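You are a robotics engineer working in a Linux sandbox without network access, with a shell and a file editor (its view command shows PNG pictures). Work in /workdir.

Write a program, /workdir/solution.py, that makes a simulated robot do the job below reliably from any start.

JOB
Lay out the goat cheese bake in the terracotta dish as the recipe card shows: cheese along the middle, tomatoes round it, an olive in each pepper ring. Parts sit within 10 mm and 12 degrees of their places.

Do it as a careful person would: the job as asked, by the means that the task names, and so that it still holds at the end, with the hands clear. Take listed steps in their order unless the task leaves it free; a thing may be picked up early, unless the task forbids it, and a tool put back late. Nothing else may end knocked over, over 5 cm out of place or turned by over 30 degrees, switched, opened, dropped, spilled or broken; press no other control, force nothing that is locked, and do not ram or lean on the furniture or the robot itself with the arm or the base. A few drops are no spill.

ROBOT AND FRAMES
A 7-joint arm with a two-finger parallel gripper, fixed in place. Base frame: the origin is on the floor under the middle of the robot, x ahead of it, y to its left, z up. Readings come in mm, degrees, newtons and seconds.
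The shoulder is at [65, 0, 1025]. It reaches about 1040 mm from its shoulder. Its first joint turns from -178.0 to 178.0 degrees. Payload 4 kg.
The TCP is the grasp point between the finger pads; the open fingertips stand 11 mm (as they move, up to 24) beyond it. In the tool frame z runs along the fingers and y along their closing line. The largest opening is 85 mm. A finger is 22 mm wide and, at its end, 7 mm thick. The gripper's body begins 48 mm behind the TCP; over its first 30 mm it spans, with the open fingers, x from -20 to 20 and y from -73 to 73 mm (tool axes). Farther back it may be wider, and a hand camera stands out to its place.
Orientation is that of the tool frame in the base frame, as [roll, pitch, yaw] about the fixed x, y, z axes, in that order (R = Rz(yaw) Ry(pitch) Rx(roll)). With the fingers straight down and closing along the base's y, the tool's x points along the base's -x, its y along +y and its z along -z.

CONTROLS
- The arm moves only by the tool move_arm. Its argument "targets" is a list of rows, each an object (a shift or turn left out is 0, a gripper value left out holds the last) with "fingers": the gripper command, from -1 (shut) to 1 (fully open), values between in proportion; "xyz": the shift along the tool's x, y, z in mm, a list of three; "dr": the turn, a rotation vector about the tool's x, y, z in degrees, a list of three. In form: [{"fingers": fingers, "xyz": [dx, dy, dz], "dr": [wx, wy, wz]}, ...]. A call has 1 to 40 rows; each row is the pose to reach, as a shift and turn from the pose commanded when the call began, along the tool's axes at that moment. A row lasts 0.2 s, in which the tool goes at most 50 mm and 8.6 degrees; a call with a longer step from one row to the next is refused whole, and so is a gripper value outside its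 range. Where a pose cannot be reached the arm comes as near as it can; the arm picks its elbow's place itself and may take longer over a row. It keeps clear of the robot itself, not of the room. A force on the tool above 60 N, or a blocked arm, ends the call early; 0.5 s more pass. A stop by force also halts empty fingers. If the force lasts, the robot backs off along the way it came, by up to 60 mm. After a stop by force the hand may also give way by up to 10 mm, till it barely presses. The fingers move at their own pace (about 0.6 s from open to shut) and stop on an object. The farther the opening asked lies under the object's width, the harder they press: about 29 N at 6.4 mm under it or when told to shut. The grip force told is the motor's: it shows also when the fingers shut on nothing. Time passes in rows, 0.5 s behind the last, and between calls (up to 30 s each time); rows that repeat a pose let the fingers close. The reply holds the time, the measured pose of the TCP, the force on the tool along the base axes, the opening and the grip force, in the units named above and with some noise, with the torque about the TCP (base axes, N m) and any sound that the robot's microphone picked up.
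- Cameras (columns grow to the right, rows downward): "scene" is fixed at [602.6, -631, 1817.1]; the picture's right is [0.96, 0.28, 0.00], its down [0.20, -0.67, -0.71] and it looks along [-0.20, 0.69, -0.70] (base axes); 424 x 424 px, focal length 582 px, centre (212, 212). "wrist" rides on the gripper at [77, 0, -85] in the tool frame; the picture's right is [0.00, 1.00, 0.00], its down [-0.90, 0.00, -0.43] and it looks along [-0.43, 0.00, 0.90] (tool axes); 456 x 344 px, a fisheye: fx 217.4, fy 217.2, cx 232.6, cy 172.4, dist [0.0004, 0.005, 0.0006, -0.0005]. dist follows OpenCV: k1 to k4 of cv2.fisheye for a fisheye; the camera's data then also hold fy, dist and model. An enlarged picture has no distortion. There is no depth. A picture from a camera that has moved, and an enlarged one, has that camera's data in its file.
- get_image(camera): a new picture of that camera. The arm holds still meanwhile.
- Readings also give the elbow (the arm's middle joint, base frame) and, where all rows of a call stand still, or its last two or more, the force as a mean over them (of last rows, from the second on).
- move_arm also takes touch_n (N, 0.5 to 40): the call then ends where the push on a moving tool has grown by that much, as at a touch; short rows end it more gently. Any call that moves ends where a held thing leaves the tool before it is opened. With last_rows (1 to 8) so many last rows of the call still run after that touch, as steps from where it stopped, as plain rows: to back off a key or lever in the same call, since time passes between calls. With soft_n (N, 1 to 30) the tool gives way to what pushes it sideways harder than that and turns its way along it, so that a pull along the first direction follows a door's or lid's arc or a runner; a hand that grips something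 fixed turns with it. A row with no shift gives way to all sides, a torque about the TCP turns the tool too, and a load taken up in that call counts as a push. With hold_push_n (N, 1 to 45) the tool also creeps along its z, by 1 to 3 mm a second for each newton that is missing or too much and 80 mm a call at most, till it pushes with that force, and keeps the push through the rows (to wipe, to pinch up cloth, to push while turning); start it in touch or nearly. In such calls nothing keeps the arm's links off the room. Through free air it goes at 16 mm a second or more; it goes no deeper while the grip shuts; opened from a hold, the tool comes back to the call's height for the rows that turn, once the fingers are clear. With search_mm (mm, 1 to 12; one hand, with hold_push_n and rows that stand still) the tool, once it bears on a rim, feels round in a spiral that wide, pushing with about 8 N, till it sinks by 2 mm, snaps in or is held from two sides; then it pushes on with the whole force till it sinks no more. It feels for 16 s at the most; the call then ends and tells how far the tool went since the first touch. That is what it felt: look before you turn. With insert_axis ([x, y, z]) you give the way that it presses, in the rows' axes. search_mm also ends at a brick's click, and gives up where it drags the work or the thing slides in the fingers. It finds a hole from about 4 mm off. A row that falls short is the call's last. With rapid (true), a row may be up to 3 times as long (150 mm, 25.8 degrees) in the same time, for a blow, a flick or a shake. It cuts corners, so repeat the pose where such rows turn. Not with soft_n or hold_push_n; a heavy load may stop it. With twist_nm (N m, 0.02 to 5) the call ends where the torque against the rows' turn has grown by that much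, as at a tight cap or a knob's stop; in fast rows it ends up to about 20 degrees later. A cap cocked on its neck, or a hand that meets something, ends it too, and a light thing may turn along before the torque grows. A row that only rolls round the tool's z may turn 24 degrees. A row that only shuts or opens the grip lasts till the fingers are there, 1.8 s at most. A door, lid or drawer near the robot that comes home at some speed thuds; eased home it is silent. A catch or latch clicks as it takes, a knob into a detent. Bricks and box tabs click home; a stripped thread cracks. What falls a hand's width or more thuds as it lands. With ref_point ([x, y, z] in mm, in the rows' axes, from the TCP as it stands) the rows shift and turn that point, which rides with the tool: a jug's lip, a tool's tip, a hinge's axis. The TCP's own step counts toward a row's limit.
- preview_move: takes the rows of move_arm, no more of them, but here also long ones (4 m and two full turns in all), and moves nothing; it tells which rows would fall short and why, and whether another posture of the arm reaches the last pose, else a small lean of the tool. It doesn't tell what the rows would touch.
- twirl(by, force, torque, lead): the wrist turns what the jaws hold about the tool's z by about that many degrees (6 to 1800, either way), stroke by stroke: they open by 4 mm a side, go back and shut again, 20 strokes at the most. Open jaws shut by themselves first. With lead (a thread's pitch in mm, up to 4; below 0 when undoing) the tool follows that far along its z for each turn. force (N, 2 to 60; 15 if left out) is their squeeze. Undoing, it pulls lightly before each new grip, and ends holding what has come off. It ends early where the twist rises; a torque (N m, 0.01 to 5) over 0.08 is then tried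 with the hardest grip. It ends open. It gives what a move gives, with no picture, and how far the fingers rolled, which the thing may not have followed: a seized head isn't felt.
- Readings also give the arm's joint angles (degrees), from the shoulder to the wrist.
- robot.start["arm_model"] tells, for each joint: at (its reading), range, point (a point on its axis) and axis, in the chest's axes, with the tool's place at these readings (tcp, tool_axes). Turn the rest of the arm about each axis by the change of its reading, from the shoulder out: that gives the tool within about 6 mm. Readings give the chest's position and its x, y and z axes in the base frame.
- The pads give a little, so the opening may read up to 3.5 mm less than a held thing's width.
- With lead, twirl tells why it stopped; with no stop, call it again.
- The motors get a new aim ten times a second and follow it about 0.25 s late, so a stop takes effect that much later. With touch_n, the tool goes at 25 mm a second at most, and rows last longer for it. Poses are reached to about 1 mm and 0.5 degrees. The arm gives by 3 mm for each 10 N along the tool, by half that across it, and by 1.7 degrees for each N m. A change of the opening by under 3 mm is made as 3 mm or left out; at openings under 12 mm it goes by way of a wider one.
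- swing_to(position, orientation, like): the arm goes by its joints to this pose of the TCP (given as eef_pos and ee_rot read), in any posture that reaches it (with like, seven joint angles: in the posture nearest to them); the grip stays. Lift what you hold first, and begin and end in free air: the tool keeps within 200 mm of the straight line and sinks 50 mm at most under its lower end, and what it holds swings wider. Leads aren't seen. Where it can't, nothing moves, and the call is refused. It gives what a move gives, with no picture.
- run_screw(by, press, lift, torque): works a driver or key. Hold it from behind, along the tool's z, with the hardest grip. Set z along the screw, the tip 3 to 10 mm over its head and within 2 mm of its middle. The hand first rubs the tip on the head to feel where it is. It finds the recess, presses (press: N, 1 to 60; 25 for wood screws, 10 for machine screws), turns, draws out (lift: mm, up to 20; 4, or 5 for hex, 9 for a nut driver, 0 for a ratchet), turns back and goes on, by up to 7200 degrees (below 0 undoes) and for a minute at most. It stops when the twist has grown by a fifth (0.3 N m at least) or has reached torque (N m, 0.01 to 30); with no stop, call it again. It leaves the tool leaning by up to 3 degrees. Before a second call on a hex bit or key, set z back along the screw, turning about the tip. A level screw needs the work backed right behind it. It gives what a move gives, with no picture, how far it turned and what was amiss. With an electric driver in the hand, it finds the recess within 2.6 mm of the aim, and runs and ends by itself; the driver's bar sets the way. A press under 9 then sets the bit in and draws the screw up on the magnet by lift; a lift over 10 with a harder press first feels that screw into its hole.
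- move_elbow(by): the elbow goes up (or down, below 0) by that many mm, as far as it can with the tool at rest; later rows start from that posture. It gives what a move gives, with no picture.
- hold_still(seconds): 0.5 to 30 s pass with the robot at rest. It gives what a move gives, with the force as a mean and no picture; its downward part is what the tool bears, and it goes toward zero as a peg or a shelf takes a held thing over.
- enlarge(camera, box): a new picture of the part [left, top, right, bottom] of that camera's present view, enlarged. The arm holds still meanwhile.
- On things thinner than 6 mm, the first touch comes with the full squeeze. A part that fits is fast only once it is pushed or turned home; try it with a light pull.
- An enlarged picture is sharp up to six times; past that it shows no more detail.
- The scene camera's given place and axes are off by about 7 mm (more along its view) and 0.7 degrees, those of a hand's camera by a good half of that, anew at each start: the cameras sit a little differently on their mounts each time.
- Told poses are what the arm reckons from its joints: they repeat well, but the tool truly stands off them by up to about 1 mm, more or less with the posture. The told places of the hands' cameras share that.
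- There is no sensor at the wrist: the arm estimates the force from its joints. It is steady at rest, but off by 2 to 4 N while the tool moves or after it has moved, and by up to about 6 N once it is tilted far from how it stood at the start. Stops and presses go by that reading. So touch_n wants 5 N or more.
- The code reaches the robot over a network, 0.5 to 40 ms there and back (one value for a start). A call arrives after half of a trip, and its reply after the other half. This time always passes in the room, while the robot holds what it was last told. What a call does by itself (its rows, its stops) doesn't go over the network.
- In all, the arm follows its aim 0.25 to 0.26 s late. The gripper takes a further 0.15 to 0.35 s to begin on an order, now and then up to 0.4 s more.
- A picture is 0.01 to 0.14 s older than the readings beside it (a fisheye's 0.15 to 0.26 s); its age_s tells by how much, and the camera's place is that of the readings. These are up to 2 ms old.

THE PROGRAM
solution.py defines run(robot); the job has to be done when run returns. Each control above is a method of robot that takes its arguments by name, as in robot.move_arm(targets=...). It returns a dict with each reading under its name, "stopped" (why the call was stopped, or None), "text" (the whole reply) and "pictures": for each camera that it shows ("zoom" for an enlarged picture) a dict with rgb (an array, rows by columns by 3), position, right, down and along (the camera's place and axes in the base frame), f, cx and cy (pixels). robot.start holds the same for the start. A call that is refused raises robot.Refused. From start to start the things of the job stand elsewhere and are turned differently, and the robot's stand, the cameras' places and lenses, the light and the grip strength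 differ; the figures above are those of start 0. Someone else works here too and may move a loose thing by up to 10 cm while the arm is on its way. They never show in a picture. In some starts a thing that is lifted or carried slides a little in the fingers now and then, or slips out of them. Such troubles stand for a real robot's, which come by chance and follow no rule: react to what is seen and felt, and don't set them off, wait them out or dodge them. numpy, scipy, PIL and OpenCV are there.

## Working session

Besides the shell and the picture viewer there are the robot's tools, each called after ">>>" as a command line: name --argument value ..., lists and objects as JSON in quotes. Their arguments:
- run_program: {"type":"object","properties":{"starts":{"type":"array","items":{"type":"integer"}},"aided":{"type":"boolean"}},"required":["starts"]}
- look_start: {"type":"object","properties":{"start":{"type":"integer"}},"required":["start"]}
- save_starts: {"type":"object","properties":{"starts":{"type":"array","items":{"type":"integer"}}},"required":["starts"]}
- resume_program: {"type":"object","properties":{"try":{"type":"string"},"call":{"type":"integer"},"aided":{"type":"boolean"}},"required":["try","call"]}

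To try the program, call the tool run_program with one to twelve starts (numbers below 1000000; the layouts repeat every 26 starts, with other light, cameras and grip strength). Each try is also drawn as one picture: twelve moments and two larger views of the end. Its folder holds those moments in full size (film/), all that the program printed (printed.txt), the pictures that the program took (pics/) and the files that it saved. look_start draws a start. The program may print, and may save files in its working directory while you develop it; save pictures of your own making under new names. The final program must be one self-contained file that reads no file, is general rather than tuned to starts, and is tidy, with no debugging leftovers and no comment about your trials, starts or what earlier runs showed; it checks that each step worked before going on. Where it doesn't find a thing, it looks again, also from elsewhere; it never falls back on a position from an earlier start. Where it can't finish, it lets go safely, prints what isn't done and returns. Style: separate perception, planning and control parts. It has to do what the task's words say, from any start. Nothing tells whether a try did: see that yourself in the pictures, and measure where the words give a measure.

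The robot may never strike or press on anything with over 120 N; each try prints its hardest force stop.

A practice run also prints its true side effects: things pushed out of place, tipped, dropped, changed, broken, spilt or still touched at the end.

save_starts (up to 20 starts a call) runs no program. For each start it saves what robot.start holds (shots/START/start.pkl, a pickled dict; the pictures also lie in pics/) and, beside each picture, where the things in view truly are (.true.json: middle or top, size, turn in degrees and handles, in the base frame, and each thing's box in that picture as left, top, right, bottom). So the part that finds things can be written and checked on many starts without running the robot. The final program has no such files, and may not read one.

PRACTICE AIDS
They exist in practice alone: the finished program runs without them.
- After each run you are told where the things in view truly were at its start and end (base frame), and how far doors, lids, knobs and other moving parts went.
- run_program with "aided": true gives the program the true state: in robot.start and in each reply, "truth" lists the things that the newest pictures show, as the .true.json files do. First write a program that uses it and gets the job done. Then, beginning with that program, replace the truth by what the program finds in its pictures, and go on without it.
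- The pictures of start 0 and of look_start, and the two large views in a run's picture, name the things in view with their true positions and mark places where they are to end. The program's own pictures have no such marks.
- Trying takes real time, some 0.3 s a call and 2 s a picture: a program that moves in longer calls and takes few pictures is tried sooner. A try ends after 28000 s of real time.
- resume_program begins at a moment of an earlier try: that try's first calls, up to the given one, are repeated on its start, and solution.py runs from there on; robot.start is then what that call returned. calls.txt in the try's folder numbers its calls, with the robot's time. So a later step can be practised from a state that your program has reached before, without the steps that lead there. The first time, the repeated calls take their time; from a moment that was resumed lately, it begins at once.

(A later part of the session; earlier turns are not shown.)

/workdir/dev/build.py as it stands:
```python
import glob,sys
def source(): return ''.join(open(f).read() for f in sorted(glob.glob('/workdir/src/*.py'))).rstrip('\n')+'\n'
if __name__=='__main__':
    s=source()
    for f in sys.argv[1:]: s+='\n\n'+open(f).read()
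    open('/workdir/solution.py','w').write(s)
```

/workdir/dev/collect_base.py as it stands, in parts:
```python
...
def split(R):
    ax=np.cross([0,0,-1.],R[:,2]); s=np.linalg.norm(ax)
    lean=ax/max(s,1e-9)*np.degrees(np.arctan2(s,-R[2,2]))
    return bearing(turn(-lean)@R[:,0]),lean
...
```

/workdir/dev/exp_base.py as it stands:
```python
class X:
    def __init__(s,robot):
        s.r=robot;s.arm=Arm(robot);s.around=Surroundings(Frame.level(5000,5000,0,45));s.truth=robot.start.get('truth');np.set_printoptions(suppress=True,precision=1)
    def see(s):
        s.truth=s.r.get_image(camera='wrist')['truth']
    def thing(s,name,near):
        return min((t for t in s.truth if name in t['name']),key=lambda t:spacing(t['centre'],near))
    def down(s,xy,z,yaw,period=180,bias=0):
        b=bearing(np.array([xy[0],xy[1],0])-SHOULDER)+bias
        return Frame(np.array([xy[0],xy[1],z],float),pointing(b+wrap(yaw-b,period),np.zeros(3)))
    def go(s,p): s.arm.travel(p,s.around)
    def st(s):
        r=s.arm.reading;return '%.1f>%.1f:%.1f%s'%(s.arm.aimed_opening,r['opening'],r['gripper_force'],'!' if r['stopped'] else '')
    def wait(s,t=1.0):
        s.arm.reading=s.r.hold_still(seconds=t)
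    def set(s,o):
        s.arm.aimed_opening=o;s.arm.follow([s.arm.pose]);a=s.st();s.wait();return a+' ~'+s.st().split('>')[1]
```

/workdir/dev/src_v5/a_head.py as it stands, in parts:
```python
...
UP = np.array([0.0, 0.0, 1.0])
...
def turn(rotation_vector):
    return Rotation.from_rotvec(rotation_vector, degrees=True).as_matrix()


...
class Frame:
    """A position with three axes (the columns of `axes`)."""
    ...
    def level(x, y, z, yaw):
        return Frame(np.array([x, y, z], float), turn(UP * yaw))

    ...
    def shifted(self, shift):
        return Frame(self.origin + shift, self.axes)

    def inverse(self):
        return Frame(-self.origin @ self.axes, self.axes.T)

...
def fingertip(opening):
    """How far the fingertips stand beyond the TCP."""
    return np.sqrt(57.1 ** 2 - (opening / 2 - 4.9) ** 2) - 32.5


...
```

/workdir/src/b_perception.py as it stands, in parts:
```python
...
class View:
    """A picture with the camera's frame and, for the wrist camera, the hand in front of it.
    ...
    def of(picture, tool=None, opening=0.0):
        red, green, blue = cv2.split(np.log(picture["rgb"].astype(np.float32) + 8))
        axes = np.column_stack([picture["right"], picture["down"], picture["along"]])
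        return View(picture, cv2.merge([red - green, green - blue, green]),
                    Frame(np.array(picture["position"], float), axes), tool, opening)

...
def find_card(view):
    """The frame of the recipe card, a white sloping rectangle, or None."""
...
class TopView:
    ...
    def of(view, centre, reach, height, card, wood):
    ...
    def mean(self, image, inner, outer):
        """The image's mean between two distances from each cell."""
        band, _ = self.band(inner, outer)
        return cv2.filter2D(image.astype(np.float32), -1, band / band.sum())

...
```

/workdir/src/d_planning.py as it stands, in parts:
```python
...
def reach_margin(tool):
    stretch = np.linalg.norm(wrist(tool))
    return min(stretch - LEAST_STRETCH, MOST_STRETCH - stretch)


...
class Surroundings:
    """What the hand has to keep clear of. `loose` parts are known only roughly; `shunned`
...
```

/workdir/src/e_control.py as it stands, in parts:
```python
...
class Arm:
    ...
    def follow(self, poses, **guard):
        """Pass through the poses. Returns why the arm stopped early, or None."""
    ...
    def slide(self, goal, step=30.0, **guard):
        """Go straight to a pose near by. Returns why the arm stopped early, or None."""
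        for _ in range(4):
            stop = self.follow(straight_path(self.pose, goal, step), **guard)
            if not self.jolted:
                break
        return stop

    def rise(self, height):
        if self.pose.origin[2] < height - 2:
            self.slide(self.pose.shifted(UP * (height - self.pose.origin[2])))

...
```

```bash
cd /workdir; cat > dev/t_k.py <<'E'
import re,glob,sys,numpy as np,collections
D=collections.defaultdict(lambda:collections.defaultdict(list))
for f in sorted(glob.glob('/workdir/runs/0[34]*/trace.txt')):
    run=f.split('/')[-2];s=int(run.split('start')[1]);prev=None
    for l in open(f):
        m=re.match(r'\s*([\d.]+)\s+#(\d+) (move_arm|hold_still) (\d+) (T?).*op ([\d.]+)/([\d.]+) g ([-\d.]+)(.*)',l)
        if not m: continue
        t,n,k,r,T,op,aim,g,rest=m.groups();t,op,aim,g=map(float,(t,op,aim,g))
        if k=='hold_still' and g>3 and aim in (45.0,36.4,13.4,31.9,33.1): D[s][aim].append((op,g))
rows=[]
for s,d in D.items():
    def st(a):
        v=np.array(d[a]) if d[a] else np.zeros((1,2))
        return np.median(v[:,0]),np.median(v[:,1]),np.median(v[:,1]/(v[:,0]-a))
    rows.append((np.mean([st(a)[2] for a in (45.0,36.4,13.4) if d[a]] or [0]),s,'  '.join('%4.1f:%4.1f(%.1f)'%st(a) for a in (45.0,36.4,13.4,31.9,33.1))))
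for r in sorted(rows): print('%.2f %3d %s'%r)
E
python3 dev/t_k.py | sed 's/ 0.0: 0.0(-0.0)/       -       /g'
```

```text
1.94  12 47.2: 3.9(1.6)  39.2: 5.7(2.2)  17.2: 7.6(2.0)  36.2: 9.2(2.1)  36.2: 6.8(2.1)
2.01  53 47.7: 4.9(1.8)  38.8: 5.8(2.3)  17.3: 7.5(1.9)  35.7: 8.4(2.1)   0.0: 0.0(0.0)
2.11   9 47.9: 5.0(1.8)  39.1: 6.7(2.5)  17.3: 7.2(2.0)   0.0: 0.0(0.0)  36.4: 6.2(2.0)
2.14  44 47.6: 5.0(1.9)  39.2: 6.4(2.3)  16.8: 7.5(2.2)  36.0: 9.1(2.2)   0.0: 0.0(0.0)
2.16  11 47.6: 5.3(1.9)  38.8: 6.4(2.3)  17.2: 8.5(2.2)   0.0: 0.0(0.0)  36.4: 7.5(2.2)
2.27   1 47.7: 5.6(2.1)  39.3: 7.5(2.6)  17.1: 7.6(2.2)   0.0: 0.0(0.0)  36.1: 6.1(2.0)
2.43   4 47.7: 5.8(2.4)  39.3: 6.3(2.2)  16.8: 9.3(2.7)   0.0: 0.0(0.0)  36.3: 7.6(2.4)
2.46  54 47.7: 5.3(2.0)  38.5: 6.0(2.6)  16.6: 9.2(2.8)  35.3: 9.3(2.9)   0.0: 0.0(0.0)
2.46  47 47.2: 4.7(2.1)  38.8: 6.6(2.7)  16.8: 9.0(2.5)  35.6: 8.9(2.4)   0.0: 0.0(0.0)
2.59  46 47.4: 5.0(2.2)  39.4: 8.7(2.9)  16.4: 6.8(2.6)  35.7:11.8(3.0)   0.0: 0.0(0.0)
2.59  49 47.5: 5.8(2.3)  39.1: 7.5(2.8)  16.8: 9.1(2.7)  35.5: 9.6(2.7)   0.0: 0.0(0.0)
2.61  56 47.7: 5.1(1.7)  39.0: 7.7(3.0)  16.6:10.1(3.2)  35.3: 9.3(2.6)   0.0: 0.0(0.0)
2.69   3 47.5: 5.3(2.4)  39.2: 7.1(2.7)  16.9:10.3(2.9)  36.0:11.6(2.8)   0.0: 0.0(0.0)
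2.79  48 47.5: 6.0(2.4)  38.8: 7.0(3.0)  16.7: 9.9(3.0)  36.1:11.4(2.7)   0.0: 0.0(0.0)
2.83  35 47.1: 5.8(2.7)  39.1: 8.1(3.1)  16.7: 8.8(2.7)  36.1:10.1(2.5)   0.0: 0.0(0.0)
2.86  51 47.2: 5.2(2.4)  38.9: 7.6(3.4)  16.7: 9.0(2.8)  35.6:11.8(3.0)   0.0: 0.0(0.0)
2.91  45 47.2: 5.7(2.6)  39.2: 8.1(3.0)  16.8:10.3(3.1)  35.8:12.6(3.2)   0.0: 0.0(0.0)
2.91  10 47.6: 6.2(2.5)  38.9: 7.5(3.2)  16.8:10.8(3.1)   0.0: 0.0(0.0)  36.0: 8.6(2.7)
3.07  22 47.5: 7.0(2.8)  38.9: 7.6(3.0)  16.8:11.4(3.4)  35.5:12.6(3.4)  36.0: 9.2(3.1)
3.11  21 47.2: 5.3(2.4)  38.4: 7.8(3.6)  16.8:11.2(3.3)  35.5:11.6(3.2)  36.0: 8.2(2.9)
3.14  16 47.2: 6.4(2.8)  38.8: 7.0(3.2)  16.8:11.4(3.4)   0.0: 0.0(0.0)  36.0: 8.3(2.9)
3.24  23 47.5: 7.1(2.8)  38.8: 8.2(3.6)  16.7:10.9(3.3)  36.1:11.7(2.8)  36.1: 7.7(2.5)
3.34  13 47.5: 7.1(3.1)  38.9: 9.2(3.7)  16.7:10.4(3.3)  35.6:11.7(3.2)  35.6: 6.2(2.5)
3.41  39 47.2: 6.8(2.9)  38.4: 7.5(3.8)  16.8:12.3(3.6)  35.0:12.8(3.9)   0.0: 0.0(0.0)
3.42  19 47.1: 8.5(3.0)  38.9: 9.1(3.6)  16.8:12.5(3.7)  35.6:13.2(3.7)  36.1: 8.8(2.9)
3.55  40 47.3: 7.6(3.3)  38.7: 8.8(3.8)  16.9:12.3(3.5)  35.1:12.6(3.8)   0.0: 0.0(0.0)
3.77  43 47.7: 7.6(2.8)  38.7:10.2(4.4)  16.8:13.8(4.1)  35.2:13.7(4.4)   0.0: 0.0(0.0)
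3.81  42 47.4: 6.6(2.8)  38.7:10.3(4.3)  16.6:14.0(4.4)  35.2:13.8(4.1)   0.0: 0.0(0.0)
3.87   6 47.6: 8.2(3.2)  38.4: 7.8(3.9)  16.8:14.7(4.5)   0.0: 0.0(0.0)  35.6:11.7(4.7)
3.98  50 47.3:10.2(3.9)  38.9:10.4(4.0)  16.8:13.7(4.0)  34.6:10.0(4.2)   0.0: 0.0(0.0)
4.33  55 47.4:10.0(4.2)  38.7:10.2(4.4)  16.6:13.3(4.4)  34.9:11.7(4.1)   0.0: 0.0(0.0)
4.34   8 47.5: 9.5(4.0)  38.8:11.4(4.7)  16.8:14.6(4.3)  35.2:12.3(3.7)  35.5: 9.6(3.6)
4.41  41 47.2:10.2(4.3)  38.5:10.0(4.7)  16.8:14.2(4.3)  34.6:11.9(4.1)   0.0: 0.0(0.0)
4.62   5 47.5:10.7(4.7)  38.9: 8.5(4.5)  16.7:15.5(4.7)   0.0: 0.0(0.0)  35.6: 8.8(3.8)
4.71  14 47.3:11.1(4.8)  38.9: 9.4(4.4)  16.8:16.5(4.9)   0.0: 0.0(0.0)  35.7: 9.0(4.0)
5.01  17 47.3:11.1(4.7)  38.9:11.6(5.5)  16.5:16.4(4.8)  34.6:12.1(4.4)  35.7:11.4(4.7)
5.23  52 47.3:11.2(5.0)  38.4:11.7(5.8)  16.3:14.2(4.9)  34.0: 7.7(4.1)   0.0: 0.0(0.0)
```

```bash
cd /workdir; cat dev/t_grip2.py | cut -c1-200; cat dev/t_ts.py | cut -c1-200; timeout 100 python3 dev/t_ts.py 2>&1 | cut -c1-220 | head -40; cat dev/exp_base.py | tail -n +17
```

```text
import re,glob,sys
rows=[]
for d in sorted(sum([glob.glob(p) for p in sys.argv[1:]],[])):
    L=open(d+'/trace.txt').read().split('\n');out=[];plan=None;ks=[]
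    for i,l in enumerate(L):
        m=re.search(r'recheck_part (\w+)',l)
        if m and ' pick' in L[i-1]:
            G=[re.search(r'op (\S+)/(\S+) g (\S+)',x) for x in L[i+1:i+5]]
            if all(G[:3]) and 'hold_still' in L[i+3]:
                if m[1]=='olive' and float(G[2][1])>16: ks.append(float(G[2][3])/(float(G[2][1])-float(G[2][2])))
                if m[1]=='tomato':
                    h=re.search(r'HELD \[\s*(\S+)\s+(\S+)\s+(\S+)\s*\] yaw (\S+)',L[i+3]);dur=float(L[i+2].split()[0])-float(L[i+1].split()[0])
                    out.append('%s%s/%s(%.1fs g%.0f z%s x%s)'%('!' if 'left' in L[i+2] else '',G[2][1],G[2][3],dur,float(G[0][2])-38.5,h[3] if h else '',h[1] if h else ''))
    print(d[5:],'k%.1f'%(sum(ks)/max(1,len(ks))),*out[:7])
import pickle,cv2,numpy as np,sys
D=pickle.load(open(sys.argv[1],'rb'))
def gap(rgb):
    r=rgb[275:300,150:320,0].astype(float)
    bg=np.median(r[:,75:95],axis=1)[:,None]
    return np.clip((r-45)/(bg*.8-45),0,1).sum(1).mean()
for d in D:
    a,b=gap(d['first']['rgb']),gap(d['last']['rgb']);f=lambda g:d['op']+(g-b)/(a-b)*(54.5-d['op'])
    print(d['k'],d['n'],d['aim'],d['s'],'\n    ',' '.join('%.1f'%f(gap(p['rgb'])) for p in d['P']))
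Traceback (most recent call last):
  File "/workdir/dev/t_ts.py", line 2, in <module>
    D=pickle.load(open(sys.argv[1],'rb'))
                       ~~~~~~~~^^^
IndexError: list index out of range
        s.arm.aimed_opening=o;s.arm.follow([s.arm.pose]);a=s.st();s.wait();return a+' ~'+s.st().split('>')[1]
```

```bash
cd /workdir; for f in runs/038_*/d.pkl; do python3 dev/t_ts.py $f | cut -c1-200; done
```

```text
0 0 33.1 1.4s 35.1:13.3 > 2.0s 35.5:8.9 > 0.7s 35.5:8.9 
     35.1 35.0 34.8 34.9 34.8 34.9 35.1 35.2 35.0 35.3 35.2 35.3 35.2 35.4 35.6 35.1 35.4 35.4
0 1 33.1 1.2s 34.8:13.2 > 2.0s 34.8:4.6 > 0.7s 34.8:4.9 
     35.0 34.8 34.6 34.2 34.1 34.3 34.3 34.8 35.1 35.3 34.9 33.6 33.9 34.2 34.6 35.1 34.8 35.0
0 2 33.1 1.2s 35.1:6.5 > 2.0s 35.1:5.9 > 0.7s 35.1:6.5 
     35.6 35.0 35.3 35.2 35.2 35.2 35.0 35.4 35.3 35.0 35.3 35.4 35.2 35.1 35.0 35.2 35.2 35.0
1 0 35.5 1.2s 33.2:25.5 > 1.8s 37.2:0.1! > 0.7s 37.2:0.1 
     35.6 35.2 33.5 32.4 32.2 31.8 31.5 31.5 31.6 36.3 37.0 37.2 37.1 37.1 36.9 37.3 37.2 37.0
1 1 35.5 1.2s 35.5:1.0 > 2.0s 35.5:0.6 > 0.7s 35.5:0.6 
     35.3 35.5 35.3 35.4 35.6 35.4 35.3 35.5 35.3 35.5 35.3 35.4 35.3 35.2 35.5 35.3 35.5 35.5
2 0 33.1 1.2s 35.1:12.6 > 2.0s 35.5:8.5 > 0.7s 35.5:8.9 
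     35.5 36.1 35.6 36.1 36.1 36.1 35.8 36.5 36.3 36.0 35.9 36.1 36.0 35.6 36.0 36.1 36.8 35.8
2 1 33.1 1.2s 35.5:13.9 > 2.0s 35.5:11.2 > 0.7s 35.5:11.5 
     35.4 35.3 35.1 35.0 35.7 36.0 35.5 35.3 36.2 35.1 35.8 35.6 35.5 35.7 36.4 36.3 35.4 35.3
2 2 33.1 1.2s 35.9:11.1 > 2.1s 35.9:10.4 > 0.7s 35.9:10.7 
     36.3 36.0 36.1 36.2 36.3 35.9 36.4 36.3 35.7 35.8 35.8 36.0 35.8 35.8 35.8 36.5 36.3 36.0
3 0 35.5 1.2s 36.5:5.8 > 2.0s 36.5:5.7 > 0.7s 36.5:5.6 
     36.5 36.2 36.8 36.4 36.3 36.3 36.6 36.2 36.7 36.8 36.4 36.8 36.7 36.3 36.5 36.5 36.6 37.1
3 1 35.5 1.2s 36.9:5.5 > 2.0s 36.9:5.9 > 0.7s 36.9:5.7 
     37.4 37.5 36.8 36.8 37.0 36.9 37.0 37.2 36.9 37.6 36.7 37.2 37.1 37.0 37.2 37.0 37.1 37.0
3 2 35.5 1.4s 37.2:7.5 > 2.0s 37.2:5.6 > 0.7s 37.2:5.7 
     37.2 37.0 36.4 36.9 36.7 37.5 37.4 37.0 38.1 37.3 37.3 37.4 37.1 38.0 36.8 37.8 37.6 37.3
```

```bash
cd /workdir; cat > dev/exp21.py <<'E'
import time
AIMS=[31.9,30.4,29.0]
def run(robot):
    x=X(robot);arm=x.arm;arm.rise(1075);rng=np.random.default_rng()
    card=find_card(View.of(robot.start['pictures']['scene']));x.around=Surroundings(card)
    T=robot.start['truth'];log=open('trace.txt','w')
    items=[t for t in T if 'tomato' in t['name']]
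    def rows(o,n=1):
        t0=arm.reading['clock'];arm.aimed_opening=o
        arm.reading=r=robot.move_arm(targets=[{'fingers':o/42.5-1}]*n)
        return '%.1f:%.0f%s(%.1f)'%(r['opening'],r['gripper_force'],'!'*bool(r['stopped']),r['clock']-t0)
    def close(o):
        a=rows(o);b=rows(o)
        return a if a.split(':')[0]==b.split(':')[0] else a+'>'+b
    for k,t in enumerate(items):
      try:
        w=38.5;low=9;AIM=AIMS[k%3]
        def at(t):
            p=x.down(t['centre'],t['foot_top_z'][0]+low+fingertip(w),t['yaw'])
            if reach_margin(p.shifted(UP*60))<10:
                c=Frame(np.array(t['centre'],float),p.axes)
                p=max((c@Frame(np.zeros(3),turn([0,a,0]))@c.inverse()@p for a in (-14,14)),key=reach_margin).shifted(UP*2)
            return p
        arm.aimed_opening=w+16;x.go(at(t).shifted(UP*60))
        x.see();t=x.thing(t['name'],t['centre']);p=at(t)@Frame.level(*rng.uniform(-1,1,2),0,rng.uniform(-1,1));x.go(p.shifted(UP*60))
        arm.slide(p,8);out=['aim %.1f:'%AIM]
        for n in range(10):
            if n: rows(w+16);arm.follow([p@Frame.level(0,rng.uniform(.3,1.8)*(-1)**n,0,rng.uniform(1,2.5)*(-1)**n)])
            time.sleep(rng.uniform(0,.1));out.append(close(AIM))
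            if arm.reading['gripper_force']<3 and arm.opening<arm.aimed_opening+1: out.append('BROKEN');break
        print(' '.join(out),file=log,flush=True)
        rows(w+16,2);arm.slide(p.shifted(UP*60),20)
      except (Trouble,robot.Refused) as e: print(k,e,file=log,flush=True);arm.rise(860)
    arm.rise(900)
E
python3 dev/build.py dev/exp_base.py dev/exp21.py
```

```text
(no output)
```

>>> run_program --starts '[52,17]' --aided true

```text
start 52: the program ran to its end; ended at 288 s after 223 calls; force stops 0; side effects: bake tomato broken; bake tomato broken; bake tomato broken; bake tomato broken; bake tomato broken; bake tomato broken; picture: runs/048_start52/film.png
truly, at the start (base frame, mm): terracotta dish middle [320.0, 467.0, 762.0], turned -2.0 degrees; plum tomato middle [-31.0, 642.0, 760.0], turned 48.0 degrees; plum tomato middle [33.0, 578.0, 760.0], turned 54.0 degrees; plum tomato middle [29.0, 702.0, 760.0], turned 51.0 degrees; plum tomato middle [93.0, 638.0, 760.0], turned 38.0 degrees; plum tomato middle [90.0, 762.0, 760.0], turned 40.0 degrees; plum tomato middle [153.0, 698.0, 760.0], turned 54.0 degrees; goat cheese round middle [662.0, 279.0, 750.0], turned 77.0 degrees; pepper ring middle [656.0, 55.0, 745.0], turned 20.0 degrees; black olive middle [571.0, 33.0, 748.0], turned -62.0 degrees; goat cheese round middle [233.0, 198.0, 750.0], turned 47.0 degrees; pepper ring middle [300.0, 151.0, 745.0], turned -64.0 degrees; black olive middle [403.0, 34.0, 748.0], turned 169.0 degrees; goat cheese round middle [450.0, 93.0, 762.0], turned -122.0 degrees; pepper ring middle [400.0, 161.0, 757.0], turned -20.0 degrees; black olive middle [539.0, 345.0, 749.0], turned -11.0 degrees
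truly, at the end (base frame, mm): terracotta dish middle [320.0, 467.0, 762.0], turned -2.0 degrees; plum tomato middle [-31.0, 643.0, 760.0], turned 48.0 degrees; plum tomato middle [31.0, 577.0, 760.0], turned 51.0 degrees; plum tomato middle [29.0, 703.0, 760.0], turned 55.0 degrees; plum tomato middle [92.0, 635.0, 760.0], turned 34.0 degrees; plum tomato middle [89.0, 762.0, 760.0], turned 42.0 degrees; plum tomato middle [151.0, 699.0, 760.0], turned 56.0 degrees; goat cheese round middle [662.0, 279.0, 750.0], turned 77.0 degrees; pepper ring middle [656.0, 55.0, 745.0], turned 20.0 degrees; black olive middle [571.0, 33.0, 748.0], turned -62.0 degrees; goat cheese round middle [233.0, 198.0, 750.0], turned 47.0 degrees; pepper ring middle [300.0, 151.0, 745.0], turned -64.0 degrees; black olive middle [403.0, 34.0, 748.0], turned 169.0 degrees; goat cheese round middle [450.0, 93.0, 762.0], turned -122.0 degrees; pepper ring middle [400.0, 161.0, 757.0], turned -20.0 degrees; black olive middle [539.0, 345.0, 749.0], turned -11.0 degrees

start 17: the program ran to its end; ended at 339 s after 269 calls; force stops 0; side effects: bake tomato broken; bake tomato broken; bake tomato broken; bake tomato broken; picture: runs/048_start17/film.png
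truly, at the start (base frame, mm): terracotta dish middle [309.0, 413.0, 762.0], turned -46.0 degrees; plum tomato middle [-16.0, 611.0, 760.0], turned 49.0 degrees; plum tomato middle [49.0, 548.0, 760.0], turned 55.0 degrees; plum tomato middle [44.0, 672.0, 760.0], turned 52.0 degrees; plum tomato middle [108.0, 609.0, 760.0], turned 39.0 degrees; plum tomato middle [103.0, 733.0, 760.0], turned 41.0 degrees; plum tomato middle [167.0, 670.0, 760.0], turned 55.0 degrees; goat cheese round middle [518.0, -55.0, 756.0], turned -35.0 degrees; pepper ring middle [317.0, 178.0, 745.0], turned 112.0 degrees; black olive middle [570.0, -21.0, 748.0], turned -36.0 degrees; goat cheese round middle [569.0, 149.0, 762.0], turned 139.0 degrees; pepper ring middle [416.0, 22.0, 745.0], turned 14.0 degrees; black olive middle [539.0, 75.0, 760.0], turned 161.0 degrees; goat cheese round middle [226.0, 253.0, 750.0], turned 7.0 degrees; pepper ring middle [672.0, 1.0, 745.0], turned -123.0 degrees; black olive middle [583.0, 335.0, 748.0], turned -1.0 degrees
truly, at the end (base frame, mm): terracotta dish middle [309.0, 413.0, 762.0], turned -46.0 degrees; plum tomato middle [-18.0, 611.0, 760.0], turned 46.0 degrees; plum tomato middle [48.0, 548.0, 760.0], turned 52.0 degrees; plum tomato middle [44.0, 671.0, 760.0], turned 49.0 degrees; plum tomato middle [107.0, 609.0, 760.0], turned 38.0 degrees; plum tomato middle [101.0, 734.0, 760.0], turned 46.0 degrees; plum tomato middle [164.0, 670.0, 760.0], turned 53.0 degrees; goat cheese round middle [518.0, -55.0, 756.0], turned -35.0 degrees; pepper ring middle [317.0, 178.0, 745.0], turned 112.0 degrees; black olive middle [570.0, -21.0, 748.0], turned -36.0 degrees; goat cheese round middle [569.0, 149.0, 762.0], turned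 139.0 degrees; pepper ring middle [416.0, 22.0, 745.0], turned 14.0 degrees; black olive middle [539.0, 75.0, 760.0], turned 161.0 degrees; goat cheese round middle [226.0, 253.0, 750.0], turned 7.0 degrees; pepper ring middle [672.0, 1.0, 745.0], turned -123.0 degrees; black olive middle [583.0, 335.0, 748.0], turned -1.0 degrees
```

```bash
cd /workdir; cat runs/048_start52/trace.txt; echo; cat runs/048_start17/trace.txt
```

```text
aim 31.9: 34.3:9(1.9) 31.6:1!(2.4)>32.0:1!(0.5) BROKEN
aim 30.4: 33.2:10(2.1) 32.8:13(2.0) 32.8:8(2.0) 32.8:10(2.0) 32.8:10(1.9) 32.8:10(1.9) 32.8:9(1.6) 32.8:11(1.8) 32.8:14(2.1) 32.8:14(2.0)
aim 29.0: 32.0:24(1.2)>32.5:17(1.2) 32.0:14(1.8) 31.6:15(1.5) 32.5:16(1.7) 31.6:12(2.0) 32.0:14(1.8) 31.6:12(2.0) 32.5:16(1.8) 32.0:15(2.0) 32.0:15(1.9)
aim 31.9: 34.3:9(1.9) 34.0:11(1.4) 34.3:10(2.0) 33.7:10(1.4) 34.0:8(2.1) 34.0:10(1.9) 32.5:1!(2.4) BROKEN
aim 30.4: 33.7:16(1.9) 33.7:13(1.9) 32.8:10(2.1) 33.2:14(1.5) 32.8:12(1.8) 33.2:11(2.0) 32.8:11(1.7) 33.2:8(2.1)>32.8:12(0.7) 32.5:10(1.9) 33.2:10(1.8)
aim 29.0: 31.6:20(1.3)>32.0:15(0.8) 32.5:16(1.7) 31.6:11(2.5) 32.0:15(1.9) 32.0:14(1.8) 32.5:14(2.0) 32.0:14(1.8) 32.0:15(1.7) 32.0:16(1.7) 32.0:14(1.7)>32.5:15(0.7)

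aim 31.9: 34.8:11(1.9) 34.8:11(2.0) 34.8:11(1.7) 34.5:10(1.9) 34.5:11(1.7) 34.5:12(1.9) 34.5:11(1.9) 34.5:10(1.9) 34.5:11(1.8) 34.5:13(2.2)
aim 30.4: 32.8:11(2.1) 32.8:10(1.9) 32.5:11(1.6) 32.8:8(2.3)>32.5:10(1.3) 32.8:10(2.0) 32.8:11(2.1) 32.8:10(2.1) 33.1:8(2.1)>32.8:12(0.7) 32.8:10(1.9) 32.8:10(2.0)
aim 29.0: 31.9:16(2.0) 31.9:10(1.9)>31.6:12(0.7) 31.9:14(2.2) 31.6:15(1.7) 31.6:11(1.9) 31.6:14(1.7) 31.9:15(2.2) 31.6:12(1.9) 31.9:13(2.1) 31.6:14(2.0)
aim 31.9: 34.5:12(1.9) 33.9:7(2.0) 33.9:11(1.4) 34.5:10(1.8) 33.9:10(1.4) 33.6:13(1.6)>33.9:9(0.7) 34.5:8(1.9)>33.9:10(0.7) 33.6:11(1.1) 33.9:11(1.3) 33.9:10(1.8)
aim 30.4: 33.6:16(1.8) 33.9:14(2.0) 33.6:14(2.0) 33.6:18(1.4) 33.6:14(2.1) 33.1:12(2.1) 33.1:14(1.4)>32.8:14(0.7) 33.1:12(1.9) 32.8:17(1.2) 33.1:11(1.9)
aim 29.0: 32.5:24(1.1) 31.9:16(2.0) 32.5:18(2.1) 31.9:16(2.2) 32.5:14(1.9) 31.9:18(1.3) 31.9:16(1.8) 31.6:20(1.3)>31.9:14(0.7) 31.9:17(1.4) 31.9:14(1.9)
```

```bash
cd /workdir; cat > dev/exp22.py <<'E'
import time
def run(robot):
    x=X(robot);arm=x.arm;arm.rise(1075);rng=np.random.default_rng()
    card=find_card(View.of(robot.start['pictures']['scene']));x.around=Surroundings(card)
    T=robot.start['truth'];log=open('trace.txt','w')
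    items=[t for t in T if 'tomato' in t['name']]
    def rows(o,n=1):
        t0=arm.reading['clock'];arm.aimed_opening=o
        arm.reading=r=robot.move_arm(targets=[{'fingers':o/42.5-1}]*n)
        return '%.1f:%.0f%s(%.1f)'%(r['opening'],r['gripper_force'],'!'*bool(r['stopped']),r['clock']-t0)
    def tw(**kw):
        t0=arm.reading['clock'];arm.reading=r=robot.twirl(**kw)
        return '%s -> %.1f:%.1f (%.1fs) %s %s | %s'%(kw,r['opening'],r['gripper_force'],r['clock']-t0,r['eef_pos'],r['stopped'],r['text'][-330:].replace('\n',' / '))
    V=[dict(by=-6,force=8,lead=-1),dict(by=-30,force=8,lead=-4),dict(by=6,force=8)]
    for k,t in enumerate(items[:3]):
      try:
        w=38.5;low=9
        def at(t):
            return x.down(t['centre'],t['foot_top_z'][0]+low+fingertip(w),t['yaw'])
        arm.aimed_opening=w+16;x.go(at(t).shifted(UP*60))
        x.see();t=x.thing(t['name'],t['centre']);p=at(t);x.go(p.shifted(UP*60))
        arm.slide(p,8);print(arm.reading['eef_pos'],file=log)
        print(tw(**V[k]),file=log,flush=True)
        x.wait(.5);print(arm.opening,arm.reading['gripper_force'],file=log,flush=True)
        rows(w+16,2);arm.slide(p.shifted(UP*60),20)
      except (Trouble,robot.Refused) as e: print(k,e,file=log,flush=True);arm.rise(860)
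    arm.rise(900)
E
python3 dev/build.py dev/exp_base.py dev/exp22.py
```

```text
(no output)
```

>>> run_program --starts '[52]' --aided true

```text
start 52: the program ran to its end; ended at 61 s after 27 calls; force stops 0; side effects: bake tomato broken; bake tomato broken; bake tomato broken; picture: runs/049_start52/film.png
truly, at the start (base frame, mm): terracotta dish middle [320.0, 467.0, 762.0], turned -2.0 degrees; plum tomato middle [-31.0, 642.0, 760.0], turned 48.0 degrees; plum tomato middle [33.0, 578.0, 760.0], turned 54.0 degrees; plum tomato middle [29.0, 702.0, 760.0], turned 51.0 degrees; plum tomato middle [93.0, 638.0, 760.0], turned 38.0 degrees; plum tomato middle [90.0, 762.0, 760.0], turned 40.0 degrees; plum tomato middle [153.0, 698.0, 760.0], turned 54.0 degrees; goat cheese round middle [662.0, 279.0, 750.0], turned 77.0 degrees; pepper ring middle [656.0, 55.0, 745.0], turned 20.0 degrees; black olive middle [571.0, 33.0, 748.0], turned -62.0 degrees; goat cheese round middle [233.0, 198.0, 750.0], turned 47.0 degrees; pepper ring middle [300.0, 151.0, 745.0], turned -64.0 degrees; black olive middle [403.0, 34.0, 748.0], turned 169.0 degrees; goat cheese round middle [450.0, 93.0, 762.0], turned -122.0 degrees; pepper ring middle [400.0, 161.0, 757.0], turned -20.0 degrees; black olive middle [539.0, 345.0, 749.0], turned -11.0 degrees
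truly, at the end (base frame, mm): terracotta dish middle [320.0, 467.0, 762.0], turned -2.0 degrees; plum tomato middle [-32.0, 642.0, 760.0], turned 53.0 degrees; plum tomato middle [34.0, 578.0, 760.0], turned 83.0 degrees; plum tomato middle [30.0, 701.0, 760.0], turned 45.0 degrees; plum tomato middle [93.0, 638.0, 760.0], turned 38.0 degrees; plum tomato middle [90.0, 762.0, 760.0], turned 40.0 degrees; plum tomato middle [153.0, 698.0, 760.0], turned 54.0 degrees; goat cheese round middle [662.0, 279.0, 750.0], turned 77.0 degrees; black olive middle [571.0, 33.0, 748.0], turned -62.0 degrees; goat cheese round middle [233.0, 198.0, 750.0], turned 47.0 degrees; pepper ring middle [300.0, 151.0, 745.0], turned -64.0 degrees; black olive middle [403.0, 34.0, 748.0], turned 169.0 degrees; goat cheese round middle [450.0, 93.0, 762.0], turned -122.0 degrees; pepper ring middle [400.0, 161.0, 757.0], turned -20.0 degrees; black olive middle [539.0, 345.0, 749.0], turned -11.0 degrees; draining tray middle [61.0, 669.0, 747.0], turned -45.0 degrees
```

```bash
cd /workdir; cat runs/049_start52/trace.txt
```

```text
[-31.5, 641.8, 776.0]
{'by': -6, 'force': 8, 'lead': -1} -> 25.7:0.0 (12.5s) [-32.9, 643.4, 780.2] None |  [0.8, 0.4, -1.4] / mean force: [0.76, 0.51, -1.35] / moment: [0.19, 0.05, -0.12] / opening: 25.7 / gripper_force: 0.0 / joint angles: [90.4, 62.4, -19.4, 55.6, 18.9, 64.2, -54.4] / elbow: [62.9, 371.8, 1222.0] / chest position: [-0.1, 0.1, 1024.6] / chest axes: [[1.0, 0.0, 0.0], [0.0, 1.0, 0.0], [0.0, 0.0, 1.0]] / fingers rolled: -6.0 / strokes: 2
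25.7 0.1
[33.4, 577.9, 775.3]
{'by': -30, 'force': 8, 'lead': -4} -> 25.7:0.0 (5.5s) [33.3, 578.2, 777.0] None | .8, 0.3, -1.7] / mean force: [0.93, 0.41, -1.41] / moment: [-0.04, 0.03, -0.19] / opening: 25.7 / gripper_force: 0.0 / joint angles: [80.5, 55.0, -23.8, 75.8, 24.5, 54.0, -25.7] / elbow: [122.1, 336.8, 1267.9] / chest position: [-0.1, 0.1, 1024.6] / chest axes: [[1.0, 0.0, 0.0], [0.0, 1.0, 0.0], [0.0, 0.0, 1.0]] / fingers rolled: -30.0 / strokes: 1
25.7 0.1
[29.5, 702.4, 775.7]
{'by': 6, 'force': 8} -> 29.2:0.1 (4.9s) [29.4, 702.1, 777.2] None |  [1.3, 0.6, -0.4] / mean force: [1.47, 0.68, -0.08] / moment: [0.08, -0.02, -0.04] / opening: 29.2 / gripper_force: 0.1 / joint angles: [89.2, 71.8, -13.8, 32.5, 13.7, 76.7, -51.8] / elbow: [70.9, 399.0, 1158.0] / chest position: [-0.1, 0.1, 1024.6] / chest axes: [[1.0, 0.0, 0.0], [0.0, 1.0, 0.0], [0.0, 0.0, 1.0]] / fingers rolled: 6.0 / strokes: 1
29.2 0.0
```

```bash
cd /workdir; for r in 037_start14 037_start15; do python3 - <<E
import re
s=open('runs/$r/trace.txt').read()
for blk in re.split(r'\n(?=\S)',s):
    L=blk.strip().split('\n')
    print(L[0],' '.join(re.sub(r' > 0\.\ds \S+$','',l.strip()).replace(' > ','>').replace('s ','s/') for l in L[1:])[:420])
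E
done; cat dev/exp16.py | sed -n 1,30p | cut -c1-200
```

```text
movsleep  1.2s/36.8:5.1>2.7s/36.8:5.1 1.2s/37.1:4.9>2.7s/37.1:5.5 1.2s/37.1:4.4>2.8s/37.1:4.3 1.2s/37.1:4.1>2.7s/37.1:4.9 1.2s/37.1:3.8>2.7s/37.1:3.9 1.2s/37.1:4.4>2.7s/37.1:4.4 1.2s/37.1:5.4>2.7s/37.1:5.2 1.2s/32.8:27.1>2.5s/36.5:0.0! 1.2s/35.7:0.2>2.7s/35.7:0.0 BROKEN
keepmoving  2.3s/37.1:4.9>0.7s/37.1:4.3 2.3s/37.1:4.4>0.7s/37.1:4.7 2.5s/37.1:4.2>0.7s/37.1:4.6 2.3s/37.1:4.3>0.7s/37.1:4.5 2.3s/37.1:4.4>0.7s/37.1:4.5 2.3s/36.8:6.2>0.8s/36.8:5.9 2.4s/36.8:6.4>0.7s/36.8:6.2 2.3s/37.1:4.6>0.7s/37.1:4.7 2.4s/37.1:4.8>0.7s/37.1:4.6 2.3s/37.1:4.5>0.7s/37.1:4.9 2.3s/37.1:4.0>0.7s/37.1:4.0 2.3s/37.1:4.8>0.7s/37.1:5.0
touch  1.1s/36.8:3.4>0.7s/36.8:3.6 1.1s/37.1:4.3>0.6s/37.1:4.6 1.1s/37.1:4.2>0.7s/37.1:4.6 1.1s/37.1:4.9>0.7s/37.1:4.4 0.9s/37.1:3.7>0.7s/37.1:4.1 1.1s/37.1:4.2>0.7s/37.1:4.3 1.1s/37.1:4.6>0.7s/37.1:4.0 1.1s/37.1:4.3>0.7s/37.1:3.9 1.1s/37.1:3.8>0.7s/37.1:4.5 1.1s/37.1:4.7>0.7s/37.1:4.0 0.9s/37.1:4.5>0.7s/37.1:4.1 1.3s/37.1:4.0>0.7s/37.1:3.8
rapid  1.1s/37.1:4.2>0.7s/37.1:4.2 1.1s/37.1:4.4>0.7s/37.1:4.2 1.1s/37.1:4.3>0.8s/37.1:4.7 1.1s/36.8:6.3>0.7s/36.8:6.5 1.1s/37.1:5.9>0.7s/37.1:5.9 1.1s/37.1:4.5>0.7s/37.1:4.9 1.1s/37.1:5.2>0.7s/37.1:4.1 1.1s/36.8:5.7>0.8s/36.8:6.6 1.1s/37.1:5.7>0.7s/37.1:5.8 1.1s/37.1:4.3>0.7s/37.1:4.5 1.1s/37.1:4.1>0.7s/37.1:3.7 1.1s/37.1:4.6>0.7s/37.1:4.9
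soft  1.1s/37.1:4.5>0.7s/37.1:4.5 1.1s/37.1:3.9>0.7s/37.1:4.3 1.1s/37.1:4.6>0.7s/37.1:4.8 1.1s/37.1:4.4>0.7s/37.1:5.1 1.3s/37.1:4.5>0.7s/37.1:4.0 1.1s/37.1:4.8>0.7s/37.1:4.3 1.1s/37.1:4.3>0.7s/37.1:3.9 1.1s/37.1:4.5>0.7s/37.1:4.3 1.2s/37.1:4.1>0.7s/37.1:4.3 1.1s/37.1:4.8>0.7s/37.1:4.4 1.1s/36.8:6.1>0.7s/36.8:5.8 1.3s/36.8:5.8>0.7s/36.5:5.9
base  1.1s/36.8:7.0>0.7s/36.8:7.8 1.3s/36.8:6.3>0.7s/36.8:6.4 1.1s/37.1:5.1>0.7s/36.8:4.7 1.2s/37.1:4.9>0.7s/37.1:5.3 1.1s/37.1:4.6>0.7s/37.1:4.6 1.1s/37.1:5.0>0.7s/37.1:4.6 1.1s/36.8:6.5>0.7s/36.8:6.7 1.1s/36.8:5.2>0.7s/37.1:5.0 1.1s/37.1:4.9>0.7s/37.1:5.3 1.1s/37.1:4.6>0.7s/37.1:5.1 1.3s/36.8:6.2>0.7s/36.8:6.9 1.3s/36.8:8.1>0.7s/36.8:7.0
movsleep  1.2s/36.5:3.4>2.7s/36.5:3.2 1.2s/36.9:6.0>2.7s/36.9:6.2 1.2s/37.2:4.4>2.7s/37.2:4.9 1.2s/37.2:3.6>2.7s/37.2:4.0 1.2s/36.9:3.0>2.7s/36.9:3.0 1.2s/37.2:4.7>2.7s/37.2:3.4 1.2s/37.2:3.8>2.7s/37.2:3.9 1.2s/36.9:5.7>2.7s/36.9:5.5 1.1s/37.2:5.3>2.8s/37.2:4.8 1.2s/37.2:3.5>2.7s/37.2:3.4 1.2s/36.9:3.9>2.7s/36.9:3.9 1.2s/36.9:3.7>2.7s/36.9:3.1
keepmoving  2.4s/36.9:3.4>0.7s/36.9:3.5 2.3s/37.2:4.0>0.7s/36.9:3.6 2.3s/36.9:3.4>0.7s/36.9:3.4 2.3s/37.2:3.7>0.7s/37.2:4.3 2.4s/37.2:3.9>0.7s/37.2:4.0 2.3s/36.9:3.7>0.7s/36.9:3.9 2.3s/37.2:3.8>0.7s/37.2:4.2 2.3s/36.9:3.3>0.7s/36.9:3.2 2.3s/36.9:3.3>0.7s/36.9:2.9 2.3s/37.2:4.4>0.7s/37.2:3.7 2.3s/37.2:4.3>0.7s/37.2:4.2 2.4s/36.9:6.4>0.6s/36.9:5.8
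touch  1.3s/36.9:3.8>0.7s/36.9:4.4 1.1s/37.2:4.7>0.7s/37.2:4.5 1.1s/36.9:3.9>0.7s/36.9:3.3 1.0s/36.9:3.5>0.7s/36.9:3.0 1.1s/36.9:4.1>0.7s/36.9:4.3 1.1s/36.9:3.4>0.7s/36.9:3.5 1.1s/36.9:3.7>0.7s/36.9:3.7 1.1s/37.2:3.7>0.7s/37.2:3.6 1.1s/36.9:3.5>0.7s/36.9:4.5 1.3s/37.2:3.8>0.7s/37.2:4.2 1.1s/36.9:3.2>0.7s/36.9:3.1 1.1s/37.2:4.5>0.7s/37.2:4.2
rapid  1.1s/34.8:31.3>0.8s/45.6:0.0! BROKEN
4 the arm did not get there 
base  2.0s/35.1:0.2!>0.8s/35.1:0.6 BROKEN
def run(robot):
    x=X(robot);arm=x.arm;arm.rise(1075);rng=np.random.default_rng(1)
    card=find_card(View.of(robot.start['pictures']['scene']));x.around=Surroundings(card)
    T=robot.start['truth'];log=open('trace.txt','w')
    items=[t for t in T if 'tomato' in t['name']]
    def rows(ops,move=0):
        t0=arm.reading['clock'];arm.aimed_opening=ops[-1]
        arm.reading=r=robot.move_arm(targets=[{'fingers':o/42.5-1,'xyz':[move*(i%2==0),0,0]} for i,o in enumerate(ops)])
        return '%.1fs %.1f:%.1f%s'%(r['clock']-t0,r['opening'],r['gripper_force'],'!'*bool(r['stopped']))
    S=[('33.1',lambda:rows([33.1]*3),33.1),('31.5',lambda:rows([31.5]*3),31.5),('30',lambda:rows([30]*3),30),
       ('pre',lambda:rows([42.5])[:0]+rows([32.5]*3),32.5),('mov',lambda:rows([32.5]*4,.6),32.5),('ramp',lambda:rows([47.5,44.5,41.5,38.5,35.5,32.5,32.5,32.5],.6),32.5)]
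    for k,t in enumerate(items):
        w=38.5
        def at(t,low): return x.down(t['centre'],t['foot_top_z'][0]+low+fingertip(w),t['yaw'])
        arm.aimed_opening=w+16;x.go(at(t,9).shifted(UP*100))
        for _ in range(2):
            x.see();t=x.thing(t['name'],t['centre']);p=at(t,9);x.go(p.shifted(UP*60))
        arm.slide(p,8);name,close,aim=S[k];out=[]
        for n in range(14):
            arm.aimed_opening=w+16;arm.follow([at(t,(11,9)[n%2])@Frame.level(*rng.uniform(-1,1,2),0,rng.uniform(-1,1))])
            a=close();b=rows([aim]);out.append(a+' > '+b)
            if arm.reading['gripper_force']<3: out.append('BROKEN');break
        print(name,'|',' | '.join(out),file=log,flush=True)
        rows([w+16]*3);arm.slide(p.shifted(UP*100),20)
```

```bash
cd /workdir; cat > dev/t_free.py <<'E'
import re,glob,sys,numpy as np,collections
D=collections.defaultdict(list);odd=[]
for f in sorted(glob.glob('/workdir/runs/0[2-4]*/trace.txt')):
    run=f.split('/')[-2];prev=None
    for l in open(f):
        m=re.match(r'\s*([\d.]+)\s+#(\d+) (move_arm|hold_still) (\d+) (T?).*op ([\d.]+)/([\d.]+) g ([-\d.]+)(.*)',l)
        if not m: continue
        t,n,k,r,T,op,aim,g,rest=m.groups();t,op,aim,g=map(float,(t,op,aim,g))
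        if prev and aim!=prev[2] and k=='move_arm' and r=='3':
            kind='close%d'%round(aim) if aim<prev[2] and prev[4]=='T' else 'release' if prev[3]>1 else 'other'
            D[kind].append((t-prev[0],op-aim,g,op-prev[1]))
            if (kind.startswith('close') and (op<aim+.8 or op>aim+5.5 )) or (kind=='release' and abs(op-aim)>1.6): odd.append('%s #%s %s %.1fs from %.1f: %.1f/%.1f g%.1f %s'%(run,n,kind,t-prev[0],prev[1],op,aim,g,'!'*('left' in rest)))
        prev=(t,op,aim,g,T)
for k,v in sorted(D.items()):
    v=np.array(v)
    if len(v)>15: print(k,len(v),'dur',np.percentile(v[:,0],[0,10,50,90,99,100]).round(1),'op-aim',np.percentile(v[:,1],[0,1,10,50,90,99,100]).round(1))
print('\n'.join(odd[-45:]))
E
python3 dev/t_free.py
```

```text
close13 247 dur [1.3 1.5 1.5 1.9 2.2 2.6] op-aim [-9.4 -0.1  2.3  3.4  3.7  3.9  4.7]
close32 213 dur [1.5 1.5 2.  2.2 2.5 2.8] op-aim [-0.3  0.2  2.4  3.6  4.5  4.9  5. ]
close33 159 dur [1.5 1.5 1.7 2.2 2.4 2.9] op-aim [-0.6  0.3  2.2  2.9  3.4  6.2  9.2]
close36 228 dur [1.3 1.5 1.5 2.  2.3 2.5] op-aim [-0.5  0.1  2.   2.5  2.8  3.2  3.2]
close45 220 dur [1.3 1.5 1.5 1.7 1.9 2. ] op-aim [-0.2 -0.1  2.1  2.4  2.7  3.4  4. ]
other 110 dur [1.1 1.3 1.5 1.6 1.9 2.7] op-aim [-0.6 -0.6 -0.3  0.4  0.6  0.7  0.7]
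release 1013 dur [1.2 1.3 1.5 1.6 2.  2.4] op-aim [-1.  -0.8 -0.4  0.   0.5  0.7  1.4]
025_start1 #179 close33 1.6s from 54.0: 33.3/32.8 g0.5 
025_start20 #501 close36 1.7s from 57.1: 36.0/36.4 g0.1 
025_start7 #35 close45 1.5s from 63.9: 45.3/45.0 g0.1 
030_start1 #60 close45 1.8s from 63.9: 45.3/45.0 g0.0 
030_start12 #122 close45 1.5s from 64.0: 44.8/45.0 g0.1 
030_start14 #85 close45 1.5s from 64.4: 45.2/45.0 g0.1 
030_start16 #394 close13 2.6s from 33.6: 12.5/13.0 g0.0 !
030_start16 #440 close13 1.7s from 33.6: 12.7/13.0 g5.3 
030_start16 #463 close13 1.4s from 33.6: 13.2/13.0 g5.5 !
030_start16 #486 close13 1.5s from 33.6: 13.6/13.0 g0.8 
030_start16 #527 close13 1.5s from 33.6: 13.2/13.0 g1.9 
030_start16 #573 close13 1.6s from 33.6: 13.6/13.0 g2.0 
030_start16 #614 close13 1.6s from 33.2: 13.2/13.0 g0.0 !
030_start16 #636 close13 1.5s from 33.6: 13.6/13.0 g3.1 
030_start8 #60 close45 1.5s from 64.4: 45.2/45.0 g0.0 
030_start8 #421 close13 1.3s from 32.8: 3.6/13.0 g0.1 !
030_start8 #441 close13 1.5s from 33.7: 13.3/13.0 g1.8 
030_start8 #497 close13 1.5s from 33.7: 13.6/13.0 g2.5 
030_start9 #445 close13 2.0s from 33.3: 13.6/13.0 g1.1 !
034_start17 #119 close33 2.3s from 54.5: 33.6/33.1 g0.9 !
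034_start17 #140 close33 1.9s from 54.5: 33.1/33.1 g0.6 !
034_start17 #246 close33 2.0s from 54.5: 42.3/33.1 g1.0 !
034_start17 #845 close33 2.3s from 54.5: 32.5/33.1 g3.5 !
034_start22 #250 close33 2.3s from 54.5: 42.0/33.1 g1.7 !
042_start12 #630 close16 1.6s from 27.6: 16.0/16.0 g0.5 
042_start12 #652 close15 1.9s from 34.4: 14.8/14.7 g0.4 
044_start19 #96 close16 1.7s from 28.1: 16.8/16.3 g1.2 
045_start40 #34 close45 1.5s from 64.0: 45.2/45.0 g0.0 
045_start44 #154 close45 1.5s from 64.0: 45.2/45.0 g0.3 
045_start44 #418 close45 1.5s from 64.0: 45.6/45.0 g1.4 
045_start44 #439 close45 1.5s from 64.4: 45.2/45.0 g0.0 
045_start44 #459 close45 1.5s from 64.4: 45.2/45.0 g0.3 
045_start44 #573 close45 1.7s from 64.0: 44.8/45.0 g0.0 
045_start44 #593 close45 1.7s from 64.0: 44.8/45.0 g0.0 
045_start46 #34 close45 1.6s from 64.0: 45.2/45.0 g0.1 
046_start13 #94 close36 1.5s from 56.7: 35.9/36.4 g0.2 
046_start13 #207 close45 1.6s from 64.5: 45.1/45.0 g0.2 
046_start3 #99 close36 1.5s from 56.9: 36.7/36.4 g0.0 
046_start44 #88 close36 1.5s from 56.8: 36.8/36.4 g0.0 
046_start8 #96 close36 1.8s from 57.1: 36.4/36.4 g0.1 
047_start47 #34 close45 1.3s from 64.0: 45.2/45.0 g0.0 
047_start52 #148 close32 2.5s from 54.4: 32.0/31.9 g0.2 !
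047_start52 #237 close32 2.7s from 54.4: 31.6/31.9 g5.3 !
047_start52 #455 close32 1.6s from 54.7: 32.5/31.9 g2.2 
047_start8 #218 close32 1.8s from 54.7: 31.6/31.9 g0.0 
```

```bash
cd /workdir; sed -e 's/AIMS=.*/AIMS=[33.3,34.0,34.7]/' -e 's/range(10)/range(14)/' -e 's/rng.uniform(.3,1.8)/rng.uniform(.3,1.5)/' dev/exp21.py > dev/exp23.py; python3 dev/build.py dev/exp_base.py dev/exp23.py
```

```text
(no output)
```

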